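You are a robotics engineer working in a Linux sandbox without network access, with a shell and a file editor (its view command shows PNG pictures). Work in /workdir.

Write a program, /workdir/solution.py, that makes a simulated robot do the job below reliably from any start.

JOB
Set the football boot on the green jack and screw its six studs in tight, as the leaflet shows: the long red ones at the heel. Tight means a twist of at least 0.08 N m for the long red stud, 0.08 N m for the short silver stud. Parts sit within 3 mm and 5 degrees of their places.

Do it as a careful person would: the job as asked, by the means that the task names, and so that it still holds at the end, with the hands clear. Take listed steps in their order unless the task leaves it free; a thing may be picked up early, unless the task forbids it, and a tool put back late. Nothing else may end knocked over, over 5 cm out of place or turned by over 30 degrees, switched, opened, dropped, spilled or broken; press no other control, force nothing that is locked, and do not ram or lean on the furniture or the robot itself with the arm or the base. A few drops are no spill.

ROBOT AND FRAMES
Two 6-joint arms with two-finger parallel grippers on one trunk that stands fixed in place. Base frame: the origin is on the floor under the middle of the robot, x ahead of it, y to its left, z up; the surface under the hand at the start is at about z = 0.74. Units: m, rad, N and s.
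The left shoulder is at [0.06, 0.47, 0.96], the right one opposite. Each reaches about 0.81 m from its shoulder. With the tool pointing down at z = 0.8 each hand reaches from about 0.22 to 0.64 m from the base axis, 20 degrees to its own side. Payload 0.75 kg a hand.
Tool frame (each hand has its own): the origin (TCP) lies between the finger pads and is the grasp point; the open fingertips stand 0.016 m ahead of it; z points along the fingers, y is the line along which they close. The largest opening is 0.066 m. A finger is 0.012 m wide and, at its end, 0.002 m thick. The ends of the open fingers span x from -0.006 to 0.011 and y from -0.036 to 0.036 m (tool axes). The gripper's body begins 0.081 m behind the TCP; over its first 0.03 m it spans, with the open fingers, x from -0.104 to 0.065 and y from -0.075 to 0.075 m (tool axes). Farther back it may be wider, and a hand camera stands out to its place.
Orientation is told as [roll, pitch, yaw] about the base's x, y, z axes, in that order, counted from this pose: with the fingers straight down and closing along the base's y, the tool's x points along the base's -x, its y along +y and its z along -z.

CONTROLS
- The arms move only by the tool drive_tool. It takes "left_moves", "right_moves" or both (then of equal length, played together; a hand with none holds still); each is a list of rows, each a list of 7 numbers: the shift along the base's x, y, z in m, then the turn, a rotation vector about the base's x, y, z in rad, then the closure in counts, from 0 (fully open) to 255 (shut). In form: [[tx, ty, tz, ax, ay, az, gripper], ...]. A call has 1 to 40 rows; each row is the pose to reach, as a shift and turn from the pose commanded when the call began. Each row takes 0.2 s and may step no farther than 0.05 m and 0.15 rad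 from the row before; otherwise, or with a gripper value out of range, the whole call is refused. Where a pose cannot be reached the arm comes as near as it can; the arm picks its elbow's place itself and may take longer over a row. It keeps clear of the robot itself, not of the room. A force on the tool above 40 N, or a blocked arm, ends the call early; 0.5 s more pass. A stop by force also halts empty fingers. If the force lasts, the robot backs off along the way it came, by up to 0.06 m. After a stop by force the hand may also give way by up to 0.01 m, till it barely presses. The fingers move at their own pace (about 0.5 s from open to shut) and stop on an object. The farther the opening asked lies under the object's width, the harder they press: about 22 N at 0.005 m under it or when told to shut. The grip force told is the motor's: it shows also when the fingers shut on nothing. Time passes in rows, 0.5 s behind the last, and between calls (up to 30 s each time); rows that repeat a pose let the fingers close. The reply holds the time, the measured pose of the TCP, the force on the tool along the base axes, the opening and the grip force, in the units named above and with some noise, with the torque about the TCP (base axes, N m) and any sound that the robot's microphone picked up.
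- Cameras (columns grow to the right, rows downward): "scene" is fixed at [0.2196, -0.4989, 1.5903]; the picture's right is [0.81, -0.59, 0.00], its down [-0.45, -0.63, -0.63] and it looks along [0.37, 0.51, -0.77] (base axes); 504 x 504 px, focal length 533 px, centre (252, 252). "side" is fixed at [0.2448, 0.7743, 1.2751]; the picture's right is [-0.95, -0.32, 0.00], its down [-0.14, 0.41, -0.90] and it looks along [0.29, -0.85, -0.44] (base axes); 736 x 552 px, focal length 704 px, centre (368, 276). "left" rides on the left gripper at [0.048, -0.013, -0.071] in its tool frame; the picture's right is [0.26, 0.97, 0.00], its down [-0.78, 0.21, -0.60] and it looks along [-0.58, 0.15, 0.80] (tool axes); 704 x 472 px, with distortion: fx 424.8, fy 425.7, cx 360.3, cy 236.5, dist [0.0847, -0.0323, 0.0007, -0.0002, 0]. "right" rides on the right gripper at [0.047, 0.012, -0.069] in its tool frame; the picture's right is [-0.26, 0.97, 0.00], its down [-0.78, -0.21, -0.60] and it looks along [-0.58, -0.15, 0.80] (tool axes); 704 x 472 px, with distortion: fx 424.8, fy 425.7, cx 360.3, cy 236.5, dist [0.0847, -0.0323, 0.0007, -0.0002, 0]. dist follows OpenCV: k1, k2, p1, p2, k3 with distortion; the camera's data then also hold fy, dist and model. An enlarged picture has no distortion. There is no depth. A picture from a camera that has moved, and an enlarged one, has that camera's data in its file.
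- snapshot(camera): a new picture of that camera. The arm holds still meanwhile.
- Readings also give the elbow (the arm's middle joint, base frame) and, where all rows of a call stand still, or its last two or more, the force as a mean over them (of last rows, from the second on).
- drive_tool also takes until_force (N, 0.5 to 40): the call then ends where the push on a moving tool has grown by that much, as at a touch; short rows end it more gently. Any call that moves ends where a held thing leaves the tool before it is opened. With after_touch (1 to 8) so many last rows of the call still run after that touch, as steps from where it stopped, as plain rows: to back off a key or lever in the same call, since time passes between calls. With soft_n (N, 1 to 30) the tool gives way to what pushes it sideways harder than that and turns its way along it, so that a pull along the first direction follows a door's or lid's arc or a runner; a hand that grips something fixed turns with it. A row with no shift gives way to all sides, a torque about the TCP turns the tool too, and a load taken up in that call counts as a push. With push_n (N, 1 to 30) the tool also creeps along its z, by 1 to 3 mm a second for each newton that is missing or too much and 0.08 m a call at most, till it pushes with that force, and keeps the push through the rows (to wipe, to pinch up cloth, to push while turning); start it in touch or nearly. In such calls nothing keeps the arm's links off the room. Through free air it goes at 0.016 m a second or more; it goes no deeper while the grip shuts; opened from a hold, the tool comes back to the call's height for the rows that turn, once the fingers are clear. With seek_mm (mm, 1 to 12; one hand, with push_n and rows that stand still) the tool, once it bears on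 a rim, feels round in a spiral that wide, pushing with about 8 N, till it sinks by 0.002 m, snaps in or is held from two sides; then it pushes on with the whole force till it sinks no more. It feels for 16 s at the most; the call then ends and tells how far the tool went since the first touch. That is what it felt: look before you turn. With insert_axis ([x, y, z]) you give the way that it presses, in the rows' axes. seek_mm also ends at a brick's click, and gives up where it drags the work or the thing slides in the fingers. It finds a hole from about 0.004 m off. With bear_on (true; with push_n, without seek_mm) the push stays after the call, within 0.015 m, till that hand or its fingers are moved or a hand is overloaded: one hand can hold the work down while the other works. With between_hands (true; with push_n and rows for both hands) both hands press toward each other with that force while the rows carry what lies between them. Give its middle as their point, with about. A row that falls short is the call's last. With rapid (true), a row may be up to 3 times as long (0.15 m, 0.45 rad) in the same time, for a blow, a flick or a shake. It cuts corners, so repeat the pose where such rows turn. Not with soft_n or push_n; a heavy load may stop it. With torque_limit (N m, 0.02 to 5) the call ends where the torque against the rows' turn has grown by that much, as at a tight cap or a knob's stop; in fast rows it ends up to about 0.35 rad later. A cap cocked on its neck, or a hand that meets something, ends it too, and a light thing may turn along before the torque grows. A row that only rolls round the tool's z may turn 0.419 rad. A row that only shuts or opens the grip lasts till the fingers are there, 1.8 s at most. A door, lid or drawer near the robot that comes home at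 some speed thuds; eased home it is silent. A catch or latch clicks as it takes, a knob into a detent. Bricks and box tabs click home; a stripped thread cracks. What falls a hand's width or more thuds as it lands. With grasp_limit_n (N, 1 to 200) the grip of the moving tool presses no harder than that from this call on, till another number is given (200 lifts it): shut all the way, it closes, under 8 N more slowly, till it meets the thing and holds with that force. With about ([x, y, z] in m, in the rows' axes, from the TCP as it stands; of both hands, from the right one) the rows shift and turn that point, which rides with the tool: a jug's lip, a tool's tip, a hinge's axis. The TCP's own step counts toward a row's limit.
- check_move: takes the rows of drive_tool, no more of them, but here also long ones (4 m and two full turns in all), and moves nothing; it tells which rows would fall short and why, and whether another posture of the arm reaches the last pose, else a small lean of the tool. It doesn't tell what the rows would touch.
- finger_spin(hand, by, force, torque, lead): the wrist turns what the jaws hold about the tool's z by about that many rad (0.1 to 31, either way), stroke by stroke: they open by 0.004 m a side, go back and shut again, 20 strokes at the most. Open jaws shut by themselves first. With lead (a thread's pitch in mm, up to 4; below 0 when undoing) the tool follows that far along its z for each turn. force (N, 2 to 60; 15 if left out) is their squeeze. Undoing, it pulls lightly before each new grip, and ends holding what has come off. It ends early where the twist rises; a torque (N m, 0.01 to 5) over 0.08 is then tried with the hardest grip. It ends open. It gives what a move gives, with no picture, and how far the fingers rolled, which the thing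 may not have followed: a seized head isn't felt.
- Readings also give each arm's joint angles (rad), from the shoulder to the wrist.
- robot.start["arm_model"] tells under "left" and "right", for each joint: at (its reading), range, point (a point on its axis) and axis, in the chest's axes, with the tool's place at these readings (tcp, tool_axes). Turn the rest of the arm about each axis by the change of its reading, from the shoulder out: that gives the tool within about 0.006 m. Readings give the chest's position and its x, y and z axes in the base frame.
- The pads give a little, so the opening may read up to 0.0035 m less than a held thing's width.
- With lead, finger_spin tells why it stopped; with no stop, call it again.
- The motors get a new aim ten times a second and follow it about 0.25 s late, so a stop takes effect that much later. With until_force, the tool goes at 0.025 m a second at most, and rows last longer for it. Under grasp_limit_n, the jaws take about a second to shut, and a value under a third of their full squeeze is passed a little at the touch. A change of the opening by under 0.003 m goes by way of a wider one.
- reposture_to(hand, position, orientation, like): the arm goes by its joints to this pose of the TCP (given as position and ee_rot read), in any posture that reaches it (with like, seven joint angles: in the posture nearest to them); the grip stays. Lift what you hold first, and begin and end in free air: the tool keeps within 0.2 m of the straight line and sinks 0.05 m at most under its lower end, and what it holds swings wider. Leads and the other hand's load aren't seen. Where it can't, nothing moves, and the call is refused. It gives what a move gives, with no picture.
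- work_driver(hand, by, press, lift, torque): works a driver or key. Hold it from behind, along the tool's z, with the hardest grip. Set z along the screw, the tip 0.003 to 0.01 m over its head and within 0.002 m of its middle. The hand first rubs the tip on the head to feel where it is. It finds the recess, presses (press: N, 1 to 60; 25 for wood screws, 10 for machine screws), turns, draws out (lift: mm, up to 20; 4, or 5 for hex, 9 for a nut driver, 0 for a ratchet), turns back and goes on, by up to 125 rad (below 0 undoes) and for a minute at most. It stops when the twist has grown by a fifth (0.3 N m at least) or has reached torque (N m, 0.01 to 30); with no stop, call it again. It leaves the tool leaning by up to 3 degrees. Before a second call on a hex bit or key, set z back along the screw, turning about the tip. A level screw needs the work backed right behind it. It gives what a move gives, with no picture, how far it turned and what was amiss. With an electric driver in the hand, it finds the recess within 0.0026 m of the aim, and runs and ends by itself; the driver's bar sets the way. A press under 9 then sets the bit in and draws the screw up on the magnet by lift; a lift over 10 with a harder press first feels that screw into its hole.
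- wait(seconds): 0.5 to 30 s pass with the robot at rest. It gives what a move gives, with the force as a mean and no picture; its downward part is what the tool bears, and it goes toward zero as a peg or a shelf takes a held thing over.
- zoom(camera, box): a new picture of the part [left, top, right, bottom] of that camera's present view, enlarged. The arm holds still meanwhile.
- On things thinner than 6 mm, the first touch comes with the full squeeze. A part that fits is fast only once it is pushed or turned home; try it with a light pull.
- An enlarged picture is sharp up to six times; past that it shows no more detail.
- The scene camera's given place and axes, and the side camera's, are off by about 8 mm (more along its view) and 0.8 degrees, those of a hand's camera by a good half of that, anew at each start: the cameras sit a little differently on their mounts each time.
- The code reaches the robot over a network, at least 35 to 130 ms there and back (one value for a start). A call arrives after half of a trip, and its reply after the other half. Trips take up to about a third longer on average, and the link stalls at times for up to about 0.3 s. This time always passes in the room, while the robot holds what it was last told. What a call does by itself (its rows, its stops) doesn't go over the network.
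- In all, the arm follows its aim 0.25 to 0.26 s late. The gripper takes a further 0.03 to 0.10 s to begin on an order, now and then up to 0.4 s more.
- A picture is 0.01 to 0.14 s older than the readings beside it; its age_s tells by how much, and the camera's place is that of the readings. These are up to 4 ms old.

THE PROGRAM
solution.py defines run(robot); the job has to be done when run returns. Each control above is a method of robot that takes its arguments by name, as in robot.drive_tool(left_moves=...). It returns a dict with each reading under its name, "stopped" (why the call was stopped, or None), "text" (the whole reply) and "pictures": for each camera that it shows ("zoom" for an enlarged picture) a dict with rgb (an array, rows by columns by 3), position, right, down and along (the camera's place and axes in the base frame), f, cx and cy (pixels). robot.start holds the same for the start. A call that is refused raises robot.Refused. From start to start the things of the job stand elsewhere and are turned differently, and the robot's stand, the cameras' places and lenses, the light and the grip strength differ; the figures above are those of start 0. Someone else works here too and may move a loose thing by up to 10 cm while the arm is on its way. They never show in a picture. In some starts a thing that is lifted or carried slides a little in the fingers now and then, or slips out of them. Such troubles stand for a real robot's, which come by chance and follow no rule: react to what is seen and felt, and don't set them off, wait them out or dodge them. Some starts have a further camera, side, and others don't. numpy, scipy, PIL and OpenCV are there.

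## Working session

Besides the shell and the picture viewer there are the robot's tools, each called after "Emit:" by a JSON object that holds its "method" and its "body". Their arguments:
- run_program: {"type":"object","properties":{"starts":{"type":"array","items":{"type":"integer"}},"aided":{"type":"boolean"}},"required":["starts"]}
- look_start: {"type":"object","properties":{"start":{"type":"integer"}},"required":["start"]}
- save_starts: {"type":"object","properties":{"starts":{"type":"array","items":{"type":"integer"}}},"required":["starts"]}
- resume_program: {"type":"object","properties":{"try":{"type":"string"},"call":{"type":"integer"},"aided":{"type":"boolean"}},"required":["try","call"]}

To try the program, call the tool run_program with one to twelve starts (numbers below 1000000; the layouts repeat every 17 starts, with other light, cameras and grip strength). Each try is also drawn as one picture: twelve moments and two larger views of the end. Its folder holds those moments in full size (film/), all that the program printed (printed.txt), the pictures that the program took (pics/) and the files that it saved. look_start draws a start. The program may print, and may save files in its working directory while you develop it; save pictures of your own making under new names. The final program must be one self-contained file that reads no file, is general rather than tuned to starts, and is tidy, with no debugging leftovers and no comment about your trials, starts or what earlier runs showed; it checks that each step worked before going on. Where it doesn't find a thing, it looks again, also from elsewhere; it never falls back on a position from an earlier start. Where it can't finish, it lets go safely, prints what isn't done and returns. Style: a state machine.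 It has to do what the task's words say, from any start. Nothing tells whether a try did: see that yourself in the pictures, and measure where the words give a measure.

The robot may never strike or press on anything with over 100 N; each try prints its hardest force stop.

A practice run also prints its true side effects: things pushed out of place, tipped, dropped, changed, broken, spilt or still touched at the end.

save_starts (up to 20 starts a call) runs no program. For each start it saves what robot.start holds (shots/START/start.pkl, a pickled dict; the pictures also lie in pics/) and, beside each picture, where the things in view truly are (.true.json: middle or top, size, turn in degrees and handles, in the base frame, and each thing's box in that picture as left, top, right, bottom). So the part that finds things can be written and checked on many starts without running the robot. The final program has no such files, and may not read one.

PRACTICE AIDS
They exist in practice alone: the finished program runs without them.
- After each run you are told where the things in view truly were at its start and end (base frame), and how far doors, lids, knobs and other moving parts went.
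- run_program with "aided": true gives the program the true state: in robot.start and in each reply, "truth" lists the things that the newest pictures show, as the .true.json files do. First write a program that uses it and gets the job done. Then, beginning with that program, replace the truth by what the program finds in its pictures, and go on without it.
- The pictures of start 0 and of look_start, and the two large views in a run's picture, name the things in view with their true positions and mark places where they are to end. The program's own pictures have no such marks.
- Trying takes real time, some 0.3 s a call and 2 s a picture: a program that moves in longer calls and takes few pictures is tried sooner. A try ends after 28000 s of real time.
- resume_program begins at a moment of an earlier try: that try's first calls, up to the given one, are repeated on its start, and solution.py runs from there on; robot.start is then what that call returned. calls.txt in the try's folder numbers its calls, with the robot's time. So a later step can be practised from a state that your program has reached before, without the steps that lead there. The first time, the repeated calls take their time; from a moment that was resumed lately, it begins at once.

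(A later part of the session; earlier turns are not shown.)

```bash
cd /workdir && ls && wc -l src/* && cat build.py
```

```text
build.py
dev
pics
runs
shots
solution.py
src
start0
tmp
  133 src/a_head.py
  274 src/b_arm.py
  454 src/c_see.py
  163 src/d_look.py
  208 src/e_job.py
 1232 total
"""build.py [final] [from=RUN:CALL[:STATE]] [stop=STATE[:N]] [exp=FILE]"""
import sys, glob, pickle, base64, re
opt = dict((a + '=').split('=')[:2] for a in sys.argv[1:])
src = ''.join(open(f).read().rstrip('\n') + '\n\n\n' for f in sorted(glob.glob('/workdir/src/*.py'))).rstrip('\n') + '\n'
if 'final' in opt:
    src = ''.join(l for l in src.splitlines(True) if not l.rstrip().endswith('# dbg'))
else:
    src += open('/workdir/dev/harness.py').read()
    resume = None
    if 'from' in opt:
        run, call, state = (opt['from'] + ':').split(':')[:3]
        cps = pickle.load(open(f'/workdir/runs/{run}/cps.pkl', 'rb'))
        c = [c for c in cps if c[0] == int(call)]
        c = ([x for x in c if x[1] == state] or c)[0]
        G = {'__name__': 'lib'}; exec(open('/workdir/dev/lib.py').read(), G); c = (c[0], c[1], G['refresh'](c[2]))
        resume = (c[0], state or c[1], base64.b64encode(c[2]).decode()); print('resume', run, resume[:2])
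    src += f'_RESUME = {resume!r}\n_STOP = {opt.get("stop")!r}\n'
    if 'exp' in opt: src += open(opt['exp']).read()
compile(src, 'solution.py', 'exec')
open('/workdir/solution.py', 'w').write(src)
```

```bash
cd /workdir && cat src/a_head.py src/b_arm.py
```

```text
"""Sets the football boot on the jack and screws its six studs in.

The jack stands beyond the reach of an upright tool, so the hands lean and turn each stud
about its own axis in strokes of a sixth of a turn. Every picture of a known part also
calibrates the arm that took it. Poses are 4 x 4 matrices; units are m, rad and N.
"""
from itertools import product

import cv2
import numpy as np
from scipy import ndimage
from scipy.spatial.transform import Rotation

MM = 0.001
DEG = np.pi / 180
X, Y, Z = np.eye(3)
TABLE = 0.74

# Boot frame: y towards the toe, z out of the sole, z = 0 at the sockets' mouths.
SOCKETS = MM * np.array([[-20.5, -86.9, 0], [20.5, -86.9, 0], [-26.0, 26.87, 0],
                         [24.0, 26.87, 0], [-22.14, 76.33, 0], [25.86, 76.33, 0]])
HEEL, FOREFOOT = (0, 1), (2, 3, 4, 5)
SOCKET_BORE, SOCKET_RING, SOCKET_BOSS, BOSS_RADIUS = 2.8 * MM, 4.0 * MM, 6.5 * MM, 10 * MM
SOLE_ON_BOARD = TABLE + 130 * MM
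SOLE_ON_JACK = 158 * MM
SOLE_AREA = 0.0148
BALANCE_EDGE = MM * np.array([-32.3, -10, -7])
LAST_HOLE = MM * np.array([0, -82.2, -108])
BOOT_WEIGHT = 2.0

# Jack frame: on the table under the plate's middle, y towards the fork.
PLATE = MM * np.array([44.7, 114.7, 15.55])
PLATE_ROUNDING = 4.55 * MM
BOLTS = np.array([[sx * 32 * MM, sy * 100 * MM, PLATE[2]] for sx in (1, -1) for sy in (1, -1)])
WASHER = 8.08 * MM
PIN_TOP = MM * np.array([0, -82.2, 68.2])
PIN_RADIUS = 4.37 * MM
FORK = MM * np.array([[x, 76, 118] for x in (-32, -20, 20, 32)])

# Block frame: the middle of its top, x along it. Stud frame: under the hexagon, x to a flat.
BLOCK_TOP = TABLE + 20 * MM
SEATS = MM * np.array([[x, y, 0] for x in (-50, 0, 50) for y in (-25, 25)])
FLATS = 16 * MM
HEX_HEIGHT = 7 * MM
STUD_HEIGHT = {'silver': 12.7 * MM, 'red': 17.7 * MM}
STUD_MIDDLE = 9 * MM * Z
SHANK_LENGTH = 5 * MM
SHANK_RADIUS = 2.5 * MM

# Hand: the corners of a fingertip's inner face, the finger's edges, and the cameras' mounts.
OPEN = 0.066
TIP_NEAR, TIP_FAR = MM * np.array([8.3, 0, 16.9]), MM * np.array([-1.6, 0, 16.9])
TIP = (TIP_NEAR + TIP_FAR) / 2
TIP_THICKNESS = 2.15 * MM
OUTER_EDGE, INNER_EDGE = np.array([0.207, 0.417, -1]), np.array([-0.345, 0.092, -1])
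MOUNTS = {'left': [0.04823, -0.01276, -0.07021, -0.54403, -0.41814, 1.26401],
          'right': [0.04786, 0.01282, -0.07003, -0.44838, -0.5819, 1.75895]}
ARM_LENGTH, HAND_LENGTH, ELBOW_KINK = 0.606, 0.2, 0.197
EASY_REACH, FULL_REACH = 0.578, 0.597

# Covariance of the pose of a part that may have been pushed about on the table.
MOVED = np.diag([0.01, 0.01, 0, 0, 0, 0.1]) ** 2


class Setback(Exception):
    """A step did not work."""


# ---------------------------------------------------------------- geometry

def unit(v):
    return v / np.maximum(np.linalg.norm(v, axis=-1, keepdims=True), 1e-12)


def pose(place=(0, 0, 0), axes=None):
    result = np.eye(4)
    result[:3, 3] = place
    if axes is not None:
        result[:3, :3] = axes
    return result


def turn(vector):
    return cv2.Rodrigues(np.asarray(vector, float))[0]


def from_vector(v):
    return pose(v[:3], turn(v[3:]))


def to_vector(frame):
    return np.r_[frame[:3, 3], Rotation.from_matrix(frame[:3, :3]).as_rotvec()]


def inverse(frame):
    return pose(-frame[:3, 3] @ frame[:3, :3], frame[:3, :3].T)


def carry(frame, points):
    return np.asarray(points) @ frame[:3, :3].T + frame[:3, 3]


def apart(frame, other, points):
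    """The farthest that any of a part's points lies from itself in two poses."""
    return np.linalg.norm(carry(frame, points) - carry(other, points), axis=-1).max()


def heading_of(v):
    return np.arctan2(v[1], v[0])


def wrapped(angle, period=2 * np.pi):
    return (angle + period / 2) % period - period / 2


def tilt_of(frame):
    return np.arccos(np.clip(frame[2, 2], -1, 1))


def leaning(heading, lean):
    """Axes of a tool whose fingers point down and, by the lean, towards the heading."""
    return turn(heading * Z) @ turn(-lean * Y) @ np.diag([-1.0, 1.0, -1.0])


def tool_at(place, axes, point=TIP):
    """Pose of the tool that has one of its points at the given place."""
    return pose(place - axes @ point, axes)


def eased(count):
    return (1 - np.cos(np.pi * np.arange(1, count + 1) / count)) / 2


# ---------------------------------------------------------------- arms

class Link:
    """The robot and its latest readings."""

    def __init__(self, robot):
        self.robot = robot
        self.reading = robot.start

    def call(self, control, **arguments):
        try:
            reply = getattr(self.robot, control)(**arguments)
        except self.robot.Refused as refusal:
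            raise Setback(f'{control} was refused: {refusal}')
        if 'left_position' in reply:
            self.reading = reply
        return reply


class Arm:
    """Kinematics, calibration and friction-compensated motion of one arm."""

    JOINTS = [0, 1, 3, 4, 5, 6]
    # Spread of the calibration: joint offsets, the base's pose and the camera's mount.
    SPREAD = np.r_[0.02, 0.01, 0.01, 0.04, 0.04, 0.04, [0.006] * 3, 0.003, 0.003, 0.001,
                   0.003, 0.003, 0.007, [0.006] * 3]
    STIFFNESS = np.array([80.0, 80.0, 80.0, 30.0, 40.0, 20.0])
    DEAD_BAND = np.array([2.8, 3.0, 7.5, 3.5, 4.5, 4.5]) / 1000
    DEAD_BAND_PER_LOAD = np.array([0, 1.0, 0, 0, 0, 0]) / 1000
    SAG_PER_LOAD = np.array([0, 1.75, 1.7, 0, 0, 0]) / 1000
    LEAST_TRAVEL = np.array([0.3, 1.5, 1.0, 1.0, 1.0, 1.0]) / 1000
    UNSTEADINESS = np.array([0.3, 0.8, 0.5, 0.5, 0.4, 0.3]) * MM
    LEARNING = np.array([0.12, 0.2, 0.12, 0.06, 0.06, 0.06])
    TRIM_RANGE = np.array([3, 12, 10, 6, 6, 6]) / 1000
    BAND_RANGE = np.array([1.5, 8, 4, 2, 2, 2]) / 1000

    def __init__(self, link, side):
        self.link, self.side = link, side
        model = link.reading['arm_model'][side]
        chest = pose(link.reading['chest position'], np.array(link.reading['chest axes']).T)
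        self.zero = np.array(model['at'])[self.JOINTS]
        self.limits = np.array(model['range'])[self.JOINTS]
        self.points = carry(chest, model['point'])[self.JOINTS]
        self.axes = unit(np.array(model['axis'])[self.JOINTS] @ chest[:3, :3].T)
        tool_axes = Rotation.from_matrix(np.array(model['tool_axes']).T).as_matrix()
        self.rest = chest @ pose(model['tcp'], tool_axes)
        self.shoulder = self.points[1]
        self.outward = np.sign(self.shoulder[1])
        self.lens = Lens(link.reading['pictures'][side])
        self.calibration = np.zeros(18)
        self.reading_offset = np.zeros(3)
        self.commanded = self.read_pose()
        self.opening = OPEN
        self.load = 0.0
        self.point = TIP
        self.trim, self.extra_band = np.zeros((2, 6))

    def read(self, name):
        return np.array(self.link.reading[f'{self.side}_{name}'])

    def read_pose(self):
        axes = Rotation.from_euler('xyz', self.read('ee_rot')).as_matrix() @ leaning(0, 0)
        return pose(self.read('position'), axes)

    def chain(self, joints):
        """The tool's pose, and a point and the axis of each joint, as the motors have it."""
        frame, points, axes = np.eye(4), [], []
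        for point, axis, angle in zip(self.points, self.axes, joints - self.zero):
            points.append(carry(frame, point))
            axes.append(frame[:3, :3] @ axis)
            rotation = turn(axis * angle)
            frame = frame @ pose(point - rotation @ point, rotation)
        return frame @ self.rest, np.array(points), np.array(axes)

    def unchain(self, goal, joints):
        """The joint angles at which the chain ends at the goal; None out of reach."""
        joints = np.array(joints, float)
        for _ in range(40):
            frame, points, axes = self.chain(joints)
            miss = np.r_[goal[:3, 3] - frame[:3, 3], to_vector(goal @ inverse(frame))[3:]]
            if np.abs(miss).max() < 2e-6:
                return joints
            slope = np.vstack([np.cross(axes, frame[:3, 3] - points).T, axes.T])
            step = np.linalg.solve(slope.T @ slope + 1e-7 * np.eye(6), slope.T @ miss)
            joints += step * min(1.0, 0.4 / np.abs(step).max())
        return None

    def joints(self, read_pose=None):
        """The motors' angles, refined by the finer reading of the tool's pose."""
        coarse = self.read('joint angles')[self.JOINTS]
        if read_pose is None:
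            read_pose = pose(self.reading_offset) @ self.read_pose()
        fine = self.unchain(read_pose, coarse)
        return coarse if fine is None else fine

    def base(self):
        return pose(self.shoulder) @ from_vector(self.calibration[6:12]) @ pose(-self.shoulder)

    def mount(self):
        return from_vector(MOUNTS[self.side]) @ from_vector(self.calibration[12:])

    def tool(self, joints=None):
        """Where the tool truly is."""
        joints = self.joints() if joints is None else joints
        return self.base() @ self.chain(joints + self.calibration[:6])[0]

    def stretch(self, goal):
        """How far the wrist is from the shoulder with the tool at the goal."""
        return np.linalg.norm(carry(inverse(self.base()) @ goal, -HAND_LENGTH * Z) - self.shoulder)

    def posture(self, goal):
        """Rough joint angles for a pose, with the elbow up and the wrist bent forwards."""
        wrist = carry(goal, -HAND_LENGTH * Z) - self.shoulder
        fold = np.arccos(min(np.linalg.norm(wrist) / ARM_LENGTH, 1))
        rise = np.arcsin(unit(wrist)[2])
        joints = np.array([heading_of(wrist) * self.axes[0, 2], np.pi / 2 - rise - fold - ELBOW_KINK,
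                           2 * fold + ELBOW_KINK, 0, 0, 0])
        frame, _, axes = self.chain(joints)
        forearm = np.array([np.cross(axes[4], axes[3]), axes[4], axes[3]])
        joints[3:] = Rotation.from_matrix(forearm @ goal[:3, :3] @ frame[:3, :3].T @ forearm.T).as_euler('ZYZ')
        joints[5] *= np.sign(axes[3] @ axes[5])
        return joints

    def solve(self, goal, near=None):
        """The motors' angles that truly bring the tool to the goal; None if there are none."""
        if self.stretch(goal) > FULL_REACH:
            return None
        goal = inverse(self.base()) @ goal
        joints = self.unchain(goal, self.posture(goal) if near is None else near + self.calibration[:6])
        if joints is None:
            return None
        joints -= self.calibration[:6]
        free = np.all((joints > self.limits[:, 0] + 0.06) & (joints < self.limits[:, 1] - 0.11))
        return joints if free and joints[4] > 0.12 else None

    def bearing(self, place):
        return heading_of(place - self.shoulder)

    def aim(self, joints, sense, push=None):
        """The command that brings the joints here, each moving in the given sense."""
        frame, points, axes = self.chain(joints)
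        weights = ((2, 11.8, (points[1] + points[2]) / 2), (3, 9.8, (points[2] + points[4]) / 2),
                   (4, 3.9, points[4]), (6, 9.8, carry(frame, [-0.008, 0, -0.11])))
        torque = np.zeros(6)
        for count, weight, centre in weights:
            torque[:count] -= weight * np.cross(axes[:count], centre - points[:count])[:, 2]
        force = self.load * Z + (0 if push is None else push)
        bend = np.cross(axes, carry(frame, TIP) - points) @ force / self.STIFFNESS
        band = self.DEAD_BAND + self.DEAD_BAND_PER_LOAD * (np.abs(torque) + self.load) + self.extra_band
        return self.chain(joints + sense * band - self.SAG_PER_LOAD * torque + bend + self.trim)[0]

    def send(self, commands, **options):
        """Plays commanded poses, one a row, splitting steps that are too long."""
        frames, before = [], self.commanded
        for command in commands:
            step = to_vector(inverse(before) @ command)
            parts = int(max(np.linalg.norm(step[:3]) / 0.045, np.linalg.norm(step[3:]) / 0.13)) + 1
            frames += [before @ from_vector(step * (k + 1) / parts) for k in range(parts)]
            before = command
        closure = float(np.clip(255 * (1 - self.opening / OPEN), 0, 255))
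        while frames:
            batch, frames = frames[:40], frames[40:]
            rows = [[*(frame[:3, 3] - self.commanded[:3, 3]).tolist(),
                     *to_vector(frame @ inverse(self.commanded))[3:].tolist(), closure]
                    for frame in batch]
            reply = self.link.call('drive_tool', **{f'{self.side}_moves': rows}, **options)
            if reply['stopped']:
                self.commanded = self.read_pose()
                raise Setback(reply['stopped'])
            self.commanded = batch[-1]

    def lead(self, path, push=None):
        """The commands that take the joints along a path, each led by its dead band."""
        path = np.array(path)
        path = np.where(np.ptp(path, axis=0) > self.LEAST_TRAVEL, path, path[0])
        sense, commands = np.zeros(6), []
        for before, joints in zip(path, path[1:]):
            sense = np.clip(sense + (joints - before) / 0.0003, -1, 1)
            commands.append(self.aim(joints, sense, push))
        return commands + commands[-1:] * 2, sense

    def follow(self, path, push=None, free=True):
        """Moves through joint angles; long moves in free air teach the dead bands."""
        start = self.joints()
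        commands, sense = self.lead([start, *path], push)
        self.send(commands)
        if free:
            taught = (np.abs(sense) == 1) & (sense * (path[-1] - start) > 0.03)
            short = np.clip(path[-1] - self.joints(), -0.008, 0.008) * taught * self.LEARNING
            self.trim = np.clip(self.trim + short, -self.TRIM_RANGE, self.TRIM_RANGE)
            self.extra_band = np.clip(self.extra_band + sense * short, -self.BAND_RANGE, self.BAND_RANGE)

    def plan(self, goals):
        """The joint angles for each of a run of poses."""
        path = [self.joints()]
        for goal in goals:
            path.append(self.solve(goal, path[-1]))
            if path[-1] is None:
                raise Setback(f'the {self.side} hand cannot reach {goal[:3, 3].round(3)}')
        return path[1:]

    def trace(self, goals, **options):
        """Moves the tool through poses, one a row."""
        self.follow(self.plan(goals), **options)

    def line(self, goal, speed=0.08, **options):
        """Moves the fingertips straight to the goal."""
        start = self.tool() @ pose(TIP)
        step = to_vector(inverse(start) @ goal @ pose(TIP))
        seconds = max(np.linalg.norm(step[:3]), 0.2 * np.linalg.norm(step[3:])) / speed
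        shares = eased(int(seconds / 0.2) + 2)
        self.trace([start @ from_vector(step * s) @ pose(-TIP) for s in shares], **options)

    def swing(self, goal, speed=0.6):
        """Moves to the goal by the joints, never sinking under the lower of the two ends."""
        start, end = self.joints(), self.solve(goal)
        if end is None:
            raise Setback(f'the {self.side} hand cannot reach {goal[:3, 3].round(3)}')
        travel = np.abs((end - start) * [1.5, 1.5, 1.2, 0.7, 0.7, 0.7]).max()
        heights = self.tool(start)[2, 3], goal[2, 3]
        path = []
        for share in eased(int(travel / speed / 0.2) + 3):
            joints = start + share * (end - start)
            place = self.tool(joints)[:3, 3]
            dip = max(0.0, np.interp(share, (0, 1), heights) - place[2])
            joints[1] -= dip / np.linalg.norm((place - self.shoulder)[:2])
            path.append(joints)
        self.follow(path)

    def miss(self, goal):
        return carry(goal, self.point) - carry(self.tool(), self.point)

    def nudge(self, goal, **options):
        """Moves towards a near goal by the fewest joints that will do."""
        start = self.joints()
        frame, points, axes = self.chain(start + self.calibration[:6])
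        slope = np.vstack([np.cross(axes, carry(frame, self.point) - points).T, 0.04 * axes.T])
        miss = np.r_[self.miss(goal), 0.04 * to_vector(goal @ inverse(self.tool()))[3:]]
        steps = [np.linalg.lstsq(slope * used, miss, rcond=1e-6)[0] * used for used in product((0, 1), repeat=6)]
        step = min(steps[1:], key=lambda s: np.sum((slope @ s - miss) ** 2) + np.sum(self.UNSTEADINESS[s != 0] ** 2))
        self.follow([start + share * step for share in eased(int(np.abs(step).max() / 0.01) + 2)], **options)
        note('nudge', miss[:3] * 1000, 'step', step * 1000, 'short', (start + step - self.joints()) * 1000)  # dbg

    def settle(self, goal, across=0.7 * MM, height=MM, tries=8):
        """Nudges until the fingertips rest at the goal; tells whether they do."""
        for left in range(tries, -1, -1):
            miss = self.miss(goal)
            if np.linalg.norm(miss[:2]) < across and abs(miss[2]) < height:
                return True
            if left:
                self.nudge(goal)
        return False

    def grip(self, opening, squeeze=200):
        self.opening = opening
        self.send([self.commanded] * 2, grasp_limit_n=squeeze)
        return float(self.read('finger_gap'))

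    def reposture(self, place, heading):
        """Goes to an upright pose by the robot's own means, which fixes the commanded pose."""
        self.link.call('reposture_to', hand=self.side, position=[float(v) for v in place],
                       orientation=[0.0, 0.0, float(heading)])
        self.commanded = pose(place, leaning(heading, 0))

    def pause(self, rows=2):
        self.send([self.commanded] * rows)

    def snapshot(self):
        view = View(self.link.call('snapshot', camera=self.side)['pictures'][self.side], self)
        offset = self.chain(view.joints)[0][:3, 3] - self.read('position')
        self.reading_offset = (self.reading_offset + offset) / 2
        return view
```

```bash
cd /workdir && cat src/c_see.py
```

```text
# ---------------------------------------------------------------- pictures

class Lens:
    """Maps between points in a camera's frame and its pixels."""

    def __init__(self, picture):
        self.size = np.array(picture['rgb'].shape[1::-1])
        self.focal = np.array([picture['f'], picture.get('fy', picture['f'])])
        self.centre = np.array([picture['cx'], picture['cy']])
        self.distortion = np.array(picture.get('dist', np.zeros(5)), float)

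    def bend(self, flat):
        k1, k2, p1, p2, k3 = self.distortion
        x, y = flat[..., 0], flat[..., 1]
        r = np.minimum(x * x + y * y, 1.5)
        radial = 1 + r * (k1 + r * (k2 + r * k3))
        return np.stack([x * radial + 2 * p1 * x * y + p2 * (r + 2 * x * x),
                         y * radial + 2 * p2 * x * y + p1 * (r + 2 * y * y)], -1)

    def pixels(self, points):
        flat = points[..., :2] / np.maximum(points[..., 2:], 0.005)
        return self.centre + self.focal * self.bend(np.clip(flat, -5, 5))

    def rays(self, pixels):
        bent = (np.asarray(pixels, float) - self.centre) / self.focal
        flat = bent.copy()
        for _ in range(6):
            flat += bent - self.bend(flat)
        return np.concatenate([flat, np.ones_like(flat[..., :1])], -1)

    def clear_of_fingers(self, mount, gap, margin):
        """Mask of the pixels that the fingers do not hide."""
        hidden = np.zeros(self.size[::-1], np.uint8)
        for side in (1, -1):
            outer = TIP_NEAR + TIP_THICKNESS * Y
            corners = np.array([outer + 0.02 * OUTER_EDGE, outer, TIP_NEAR, TIP_FAR,
                                TIP_FAR + 0.02 * INNER_EDGE, TIP_NEAR + 0.02 * INNER_EDGE * [-0.6, 1, 1]])
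            spots = self.pixels(carry(inverse(mount), (corners + gap / 2 * Y) * [1, side, 1]))
            for end, tip in ((0, 1), (4, 3), (5, 2)):
                spots[end] += 1200 * unit(spots[end] - spots[tip])
            cv2.fillConvexPoly(hidden, cv2.convexHull(spots.astype(np.int32)), 1)
        hidden[[0, -1]] = hidden[:, [0, -1]] = 1
        return cv2.distanceTransform(1 - hidden, cv2.DIST_L2, 3) > margin


def sample(image, pixels, order=1):
    """The image's values at pixel coordinates, which count from the picture's corner."""
    return ndimage.map_coordinates(image, [pixels[..., 1] - 0.5, pixels[..., 0] - 0.5],
                                   order=order, mode='nearest')


class View:
    """A picture, and the pose of the camera that took it."""

    def __init__(self, picture, arm=None):
        self.lens, self.arm = Lens(picture), arm
        self.rgb = cv2.GaussianBlur(picture['rgb'].astype(np.float32), (0, 0), 0.8)
        self.red, self.green, self.blue = np.moveaxis(self.rgb, -1, 0)
        axes = np.array([picture['right'], picture['down'], picture['along']]).T
        self.told = pose(picture['position'], Rotation.from_matrix(axes).as_matrix())
        self.clear = np.ones(self.red.shape, bool)
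        if arm:
            self.joints = arm.joints(self.told @ inverse(from_vector(MOUNTS[arm.side])))
            self.gap = float(arm.read('finger_gap'))
            self.clear = self.lens.clear_of_fingers(arm.mount(), self.gap, self.lens.focal[0] / 140)

    def camera(self):
        return self.arm.tool(self.joints) @ self.arm.mount() if self.arm else self.told

    def pixels(self, points):
        return self.lens.pixels(carry(inverse(self.camera()), points))

    def on_plane(self, pixels, frame):
        """Where pixels lie on the frame's xy plane, and the area that each covers there."""
        camera = inverse(frame) @ self.camera()
        rays = self.lens.rays(pixels) @ camera[:3, :3].T
        drop = np.maximum(-rays[..., 2], 0.02)
        depth = camera[2, 3] / drop
        return camera[:3, 3] + depth[..., None] * rays, depth ** 2 / drop / self.lens.focal.prod()

    def shows(self, pixels):
        return sample(self.clear, pixels, 0)

    def cyan(self):
        return (self.blue - self.red > 0.25 * self.blue + 5) & (self.green - self.red > 25) \
            & (self.blue > 0.92 * self.green)

    def dark_green(self):
        return (self.green > 1.15 * self.red + 3) & (self.green > 1.03 * self.blue)

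    def scarlet(self):
        return (self.red > 2.3 * self.green + 10) & (self.red > 2.0 * self.blue)

    def warmth(self):
        return np.log((self.red + 4) / (self.blue + 4))


def blobs(mask, least=1):
    """The connected parts of a mask, each as the pixels of its points."""
    labels, _ = ndimage.label(mask)
    parts = []
    for label, box in enumerate(ndimage.find_objects(labels), 1):
        rows, columns = np.nonzero(labels[box] == label)
        if len(rows) >= least:
            parts.append(np.c_[columns + box[1].start, rows + box[0].start] + 0.5)
    return parts


def largest_patch(view, mask, height):
    """Area, and level pose along its length, of the largest patch of a mask within the arms' range."""
    best = 0.0, None
    for part in blobs(ndimage.binary_opening(mask, iterations=2), 60):
        points, areas = view.on_plane(part, pose(height * Z))
        middle = np.average(points, axis=0, weights=areas)
        spread, axes = np.linalg.eigh(np.cov(points[:, :2].T, aweights=areas))
        if 0.25 < middle[0] < 0.75 and abs(middle[1]) < 0.6 and spread[1] < 0.1 ** 2 and areas.sum() > best[0]:
            best = areas.sum(), pose(middle + height * Z, turn((heading_of(axes[:, 1]) - np.pi / 2) * Z))
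    return best


def match_pattern(model, seen, tolerance):
    """Lays a flat pattern over seen points; gives the shift and turn and the pairs of indices."""
    model, seen = model[:, 0] + 1j * model[:, 1], seen[:, 0] + 1j * seen[:, 1]
    guesses = [(1, 0)] + [(1, s - m) for m in model for s in seen]
    for a, b in zip(*np.triu_indices(len(model), 1)):
        span = model[b] - model[a]
        alike = np.abs(np.abs(seen[:, None] - seen) - abs(span)) < 2 * tolerance
        for c, d in zip(*np.nonzero(alike)):
            spin = np.exp(1j * np.angle((seen[d] - seen[c]) / span))
            guesses.append((spin, (seen[c] + seen[d] - spin * (model[a] + model[b])) / 2))
    best = -np.inf, np.eye(4), []
    for spin, shift in guesses if len(seen) else []:
        laid = spin * model + shift
        distance = np.abs(laid[:, None] - seen)
        near = distance.min(1) < tolerance
        moved = min(np.abs(laid - model).mean() / 0.06, 1)
        score = np.sum(1 - 0.3 * distance.min(1)[near] / tolerance) - 0.6 * moved
        if score > best[0]:
            best = (score, pose([shift.real, shift.imag, 0], turn(np.angle(spin) * Z)),
                    [(k, distance[k].argmin()) for k in np.flatnonzero(near)])
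    return best[1:]


class Marks:
    """Points of a part, each seen on a line in the picture: through a pixel, across a normal."""

    def __init__(self, points, pixels, normals, noise):
        self.points, self.pixels, self.weights = points, pixels, normals / noise

    @classmethod
    def spots(cls, points, pixels, noise):
        return cls(np.repeat(points, 2, 0), np.repeat(pixels, 2, 0),
                   np.tile(np.eye(2), (len(points), 1)), noise)

    def misfit(self, lens, frame):
        return ((lens.pixels(carry(frame, self.points)) - self.pixels) * self.weights).sum(1)

    def linearised(self, lens, frame, slack):
        """Misfit and its slope by the part's pose, with stray marks weighted down."""
        misfit = self.misfit(lens, frame)
        slope = np.array([self.misfit(lens, frame @ from_vector(1e-6 * e)) - misfit for e in np.eye(6)]).T / 1e-6
        weight = 1 / np.sqrt(1 + (misfit / slack) ** 2)
        return misfit * weight, slope * weight[:, None]

    def fit(self, lens, frame, expected, spread, slack=2.0):
        """The part's pose in the camera that fits the marks and, loosely, the expected pose."""
        firmness = np.linalg.inv(spread)
        for loosened in (30, 10, 3, 1, 1, 1):
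            misfit, slope = self.linearised(lens, frame, slack * loosened)
            pull = firmness @ to_vector(inverse(expected) @ frame)
            frame = frame @ from_vector(-np.linalg.solve(slope.T @ slope + firmness, slope.T @ misfit + pull))
        return frame


def edge_normals(lens, frame, outline):
    """Pixels of an outline (points, tangents, outward directions) and its outward normals there."""
    points, tangents, outwards = outline
    pixels = lens.pixels(carry(frame, points))
    along = unit(lens.pixels(carry(frame, points + 1e-4 * tangents)) - pixels)
    normals = along[:, ::-1] * [1, -1]
    outward = lens.pixels(carry(frame, points + 1e-4 * outwards)) - pixels
    return pixels, normals * np.sign((outward * normals).sum(1))[:, None]


def edge_marks(image, clear, lens, frame, outline, reach, contrast, noise):
    """Finds where the image falls most steeply across an outline, within so many pixels."""
    pixels, normals = edge_normals(lens, frame, outline)
    steps = np.arange(-reach, reach + 0.1, 0.2)
    profiles = sample(image, pixels[:, None] + steps[:, None] * normals[:, None])
    fall = -5 * ndimage.gaussian_filter1d(profiles, 4, axis=1, order=1, mode='nearest')
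    found = pixels + steps[fall.argmax(1), None] * normals
    good = (fall.max(1) > contrast) & sample(clear, found, 0)
    return Marks(outline[0][good], found[good], normals[good], noise)


def slide_onto(mask, lens, frame, outline, reach):
    """Shifts a part across the view to where its outline best rims the mask."""
    pixels, normals = edge_normals(lens, frame, outline)
    steps = np.arange(-reach, reach + 1, 3.0)
    shifts = np.stack(np.meshgrid(steps, steps), -1).reshape(-1, 1, 2)
    soft = cv2.GaussianBlur(mask.astype(np.float32), (0, 0), 3)
    score = (sample(soft, pixels + shifts - 5 * normals) - sample(soft, pixels + shifts + 5 * normals)).sum(1)
    depth = carry(frame, outline[0])[:, 2].mean()
    return pose([*(shifts[score.argmax(), 0] / lens.focal * depth), 0]) @ frame


def finger_outline(gap):
    rows = []
    for side in ([1, 1, 1], [1, -1, 1]):
        for start, along, outward, lengths in (
                (TIP_NEAR + TIP_THICKNESS * Y, OUTER_EDGE, Y, np.linspace(2, 22, 10)),
                (TIP_NEAR, -X, Z, np.linspace(2.5, 7.5, 4)),
                (TIP_FAR, INNER_EDGE, -Y, np.linspace(2, 22, 10))):
            rows += [np.array([start + s * MM * along + gap / 2 * Y, along, outward]) * side for s in lengths]
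    return np.moveaxis(rows, 1, 0)


def jack_outline(eye):
    """Where the jack's green ends, seen from the eye: at the plate's rim, the washers and the pin."""
    rows, radius = [], PLATE_ROUNDING
    for outward, count in ((X, 14), (-X, 14), (Y, 7), (-Y, 7)):
        along = np.cross(Z, outward)
        core = outward * (PLATE - radius)
        core = core + Z * (radius if (eye - core) @ outward > radius else PLATE[2] - radius)
        normal = unit(np.cross(along, eye - core))
        normal *= np.sign(normal @ outward)
        half = np.abs(along) @ PLATE - 8 * MM
        rows += [(core + radius * normal + s * along, along, normal) for s in np.linspace(-half, half, count)]
    for bolt in BOLTS:
        for angle in np.arange(12) * 30 * DEG:
            spoke = turn(angle * Z)[:, 0]
            facing = spoke @ unit(eye - bolt)
            if facing > -0.35:
                rows.append((bolt + WASHER * spoke + MM * Z * (facing < 0), np.cross(Z, spoke), -spoke))
    across = unit(np.cross(Z, eye - PIN_TOP))
    if unit(eye - PIN_TOP)[2] < 0.93:
        rows += [(PIN_TOP + side * PIN_RADIUS * across - depth * MM * Z, Z, -side * across)
                 for side in (1, -1) for depth in (4, 7, 10, 13)]
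    up = unit(np.cross(eye - PIN_TOP, across))
    crown = PIN_TOP + np.cross(Z, across) * (PIN_RADIUS - 2 * MM) + 2 * MM * (up - Z)
    rows += [(crown + s * MM * across, across, -up) for s in (-0.5, 0, 0.5)]
    return np.moveaxis(rows, 1, 0)


def ring(radius, height, count=24, phase=0.0):
    angles = phase + 2 * np.pi * np.arange(count) / count
    return np.c_[radius * np.cos(angles), radius * np.sin(angles), np.full(count, height)]


def hexagon(height):
    return ring(FLATS / np.sqrt(3), height, 6, 30 * DEG)


def hull_centre(pixels):
    moments = cv2.moments(cv2.convexHull(pixels.astype(np.float32)))
    return np.array([moments['m10'], moments['m01']]) / max(moments['m00'], 1e-9)


def socket_spots(view, sole):
    """Middles of the brass-ringed holes in the cyan sole, which lies near the given pose."""
    blue, blueness = cv2.GaussianBlur(view.blue, (0, 0), 1), view.blue - view.red
    near_cyan = ndimage.maximum_filter(np.where(view.cyan(), blue, 0), 41)
    pits = np.argwhere((blue == ndimage.minimum_filter(blue, 7)) & (blue < 0.75 * near_cyan) & view.clear)
    steps = np.linspace(-1, 1, 41) * SOCKET_BOSS
    disc = np.array([[x, y, 0] for x in steps for y in steps if np.hypot(x, y) <= SOCKET_BOSS])
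    frame, places = inverse(view.camera()) @ sole, []
    for place in view.on_plane(pits[:, ::-1] + 0.5, sole)[0]:
        for share in (0.3, 0.6, 0.8, 0.9, 0.9):
            rim = view.lens.pixels(carry(frame, place + ring(SOCKET_BOSS, 0)))
            level = np.percentile(sample(blueness, rim), 70)
            if level < 30 or np.mean(sample(blueness, rim) > 0.4 * level) < share:
                break
            patch = sample(blueness, view.lens.pixels(carry(frame, place + disc)))
            weight = np.clip((0.8 - patch / level) / 0.6, 0, 1) + 1e-6
            place = place + np.average(disc, axis=0, weights=weight)
        else:
            size = weight.mean() * (SOCKET_BOSS / SOCKET_RING) ** 2
            if 0.5 < size < 1.8 and view.shows(rim).all() and all(np.linalg.norm(place - p) > 0.01 for p in places):
                places.append(place)
    return view.lens.pixels(carry(frame, np.reshape(places, (-1, 3))))


def stud_spots(view, plane):
    """Middles and colours of the stud-sized red and silver patches just over a plane."""
    warmth, bright = view.warmth(), view.rgb.max(2)
    warm = view.clear & (warmth > np.percentile(warmth[view.clear], 35))
    grey = (warmth < np.percentile(warmth[warm], 25) - 0.2) & (bright > 0.5 * np.median(bright[warm]))
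    spots, colours = [], []
    for colour, mask in (('red', view.scarlet()), ('silver', grey)):
        for part in blobs(ndimage.binary_fill_holes(ndimage.binary_closing(mask, iterations=2)), 20):
            hull = cv2.convexHull(part.astype(np.float32))
            spot = hull_centre(part)
            place = carry(plane, view.on_plane(spot, plane)[0])
            depth = carry(inverse(view.camera()), place)[2]
            width, length = np.sort(cv2.minAreaRect(hull)[1]) * depth / view.lens.focal[0]
            if 9 * MM < width and 13 * MM < length < 30 * MM and view.shows(part).all():
                spots.append(spot)
                colours.append(colour)
    return np.reshape(spots, (-1, 2)), colours


def coloured_part(colour):
    """Corners of the part of a stud that shows its colour; silver flats mirror what is round them."""
    top = STUD_HEIGHT[colour]
    flats = [hexagon(0)] if colour == 'red' else []
    return np.vstack([hexagon(HEX_HEIGHT), ring(5.2 * MM, top - 1.5 * MM), ring(3.5 * MM, top), *flats])


def edge_field(rgb):
    """Each pixel's edge as a complex number: twice the edge's angle, and a size that levels off at 1."""
    shade = np.sqrt(cv2.GaussianBlur(rgb, (0, 0), 1.0) + 8)
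    slope = (cv2.Sobel(shade, cv2.CV_32F, 1, 0) + 1j * cv2.Sobel(shade, cv2.CV_32F, 0, 1)) / 8
    power = (np.abs(slope) ** 2).sum(2)
    field = -(slope ** 2).sum(2) / (ndimage.maximum_filter(power, 5) + 6 * np.median(power) + 0.002)
    return ndimage.gaussian_filter(field, 1.5)


def lay_edges(field, view, edges, reach):
    """The shift in pixels that best lays edges (short lines, as pairs of points) on a field, and its score."""
    ends = view.pixels(edges)
    along = (ends[:, 1] - ends[:, 0]) @ [1, 1j]
    margin = int(reach)
    padded = np.pad(field, margin)
    score = np.zeros((2 * margin + 1,) * 2)
    for (column, row), way in zip(ends.mean(1).astype(int), along.conj() ** 2 / np.abs(along)):
        if 0 <= row < field.shape[0] and 0 <= column < field.shape[1]:
            score += (way * padded[row:row + len(score), column:column + len(score)]).real
    best = np.unravel_index(score.argmax(), score.shape)
    return np.array(best[::-1]) - margin, score.max() / np.abs(along).sum()


def arc(points, keep=True):
    """The edges of a closed line that are to be kept."""
    return np.stack([points, np.roll(points, -1, 0)], 1)[keep & np.ones(len(points), bool)]


def stretch_of(start, end, count=10):
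    return arc(np.linspace(start, end, count + 1))[:-1]


def socket_edges(eye):
    """The edges of a socket that show from the eye even under a stud."""
    near = ring(1, 0, 48) @ unit(eye * [1, 1, 0])
    return np.vstack([arc(ring(SOCKET_BORE, 0, 48), near > -0.3), arc(ring(SOCKET_RING, 0, 48), near > -0.3),
                      arc(ring(BOSS_RADIUS, 0, 48), near > -0.1)[::2]])


def stud_edges(eye):
    """The edges of a stud's hexagon and shank that face the eye."""
    corners, edges = hexagon(0), []
    facing = (corners + np.roll(corners, -1, 0)) @ unit(eye * [1, 1, 0]) > 0.15 * FLATS
    for k, corner in enumerate(corners):
        if facing[k]:
            edges.append(stretch_of(corner, corners[(k + 1) % 6]))
        if facing[k] or facing[k - 1]:
            edges.append(stretch_of(corner, corner + HEX_HEIGHT * Z))
    return np.vstack(edges)


# ---------------------------------------------------------------- survey

class Survey:
    """Finds the arms' calibrations and the parts' poses that best fit all sightings so far."""

    JITTER = np.r_[[0.15 * MM] * 3, [0.0006] * 3]

    def __init__(self, arms):
        self.arms = arms
        self.guesses = []
        self.sightings = []
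        self.spread = np.concatenate([Arm.SPREAD for _ in arms])
        self.values = np.zeros(len(self.spread))
        self.covariance = np.diag(self.spread ** 2)

    def add_part(self, guess, height=0.006, tilt=0.002):
        """Takes in a part that rests near the guessed pose; gives its number."""
        self.guesses.append(guess)
        self.spread = np.r_[self.spread, 0.03, 0.03, height, tilt, tilt, 0.2]
        self.values = np.r_[self.values, np.zeros(6)]
        self.adjust(1)
        return len(self.guesses) - 1

    def columns(self, part):
        start = 18 * len(self.arms) + 6 * part
        return slice(start, start + 6)

    def where(self, part):
        return self.guesses[part] @ from_vector(self.values[self.columns(part)])

    def relative(self, arm, joints, part):
        """A part's pose in an arm's camera and its slope by all values; no part means the fingers."""
        frame, points, axes = arm.chain(joints + arm.calibration[:6])
        base = arm.base()
        camera = base @ frame @ arm.mount()
        body = base @ frame if part is None else self.where(part)

        def turns(points, axes):
            return -np.vstack([(np.cross(axes, body[:3, 3] - points) @ body[:3, :3]).T, (axes @ body[:3, :3]).T])

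        def shifts(axes):
            return -np.vstack([(axes @ body[:3, :3]).T, np.zeros((3, 3))])

        slope = np.zeros((6, len(self.values)))
        own = slope[:, 18 * self.arms.index(arm):]
        own[:, 12:18] = np.hstack([shifts(camera[:3, :3].T), turns(camera[:3, 3], camera[:3, :3].T)])
        if part is not None:
            own[:, :12] = np.hstack([turns(carry(base, points), axes @ base[:3, :3].T),
                                     shifts(np.eye(3)), turns(arm.shoulder, np.eye(3))])
            slope[:, self.columns(part)] = np.eye(6)
        return inverse(camera) @ body, slope

    def jitter(self, frame):
        """Covariance of a part's pose in a camera that comes from the camera's unsteadiness."""
        axes = frame[:3, :3].T
        lever = np.block([[axes, axes @ np.cross(np.eye(3), frame[:3, 3]).T], [np.zeros((3, 3)), axes]])
        return lever * self.JITTER ** 2 @ lever.T

    def expect(self, view, part):
        """The pose that a part should have in a view, and its covariance."""
        frame, slope = self.relative(view.arm, view.joints, part)
        return frame, slope @ self.covariance @ slope.T + self.jitter(frame)

    def weigh(self, view, frame, marks):
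        """Boils marks down to six weighted equations for the part's pose near the given one."""
        misfit, slope = marks.linearised(view.lens, frame, 2.0)
        basis, slope = np.linalg.qr(slope)
        scale = np.linalg.inv(np.linalg.cholesky(np.eye(len(slope)) + slope @ self.jitter(frame) @ slope.T))
        return scale @ basis.T @ misfit, scale @ slope

    def surprise(self, view, part, frame, marks):
        """By how many standard deviations a sighting disagrees with the earlier ones."""
        expected, spread = self.expect(view, part)
        misfit, weight = self.weigh(view, frame, marks)
        misfit = misfit + weight @ to_vector(inverse(frame) @ expected)
        return np.sqrt(misfit @ np.linalg.solve(np.eye(len(misfit)) + weight @ spread @ weight.T, misfit))

    def add_sighting(self, view, part, frame, marks):
        self.sightings.append((view.arm, view.joints, part, frame, *self.weigh(view, frame, marks)))
        self.adjust(2)

    def adjust(self, rounds):
        for _ in range(rounds):
            firmness, pull = np.diag(self.spread ** -2.0), self.values / self.spread ** 2
            for arm, joints, part, frame, misfit, weight in self.sightings:
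                expected, slope = self.relative(arm, joints, part)
                slope = weight @ slope
                firmness += slope.T @ slope
                pull += slope.T @ (misfit + weight @ to_vector(inverse(frame) @ expected))
            self.covariance = np.linalg.inv(firmness)
            self.values = self.values - self.covariance @ pull
            for number, arm in enumerate(self.arms):
                arm.calibration = self.values[18 * number:18 * number + 18]
```

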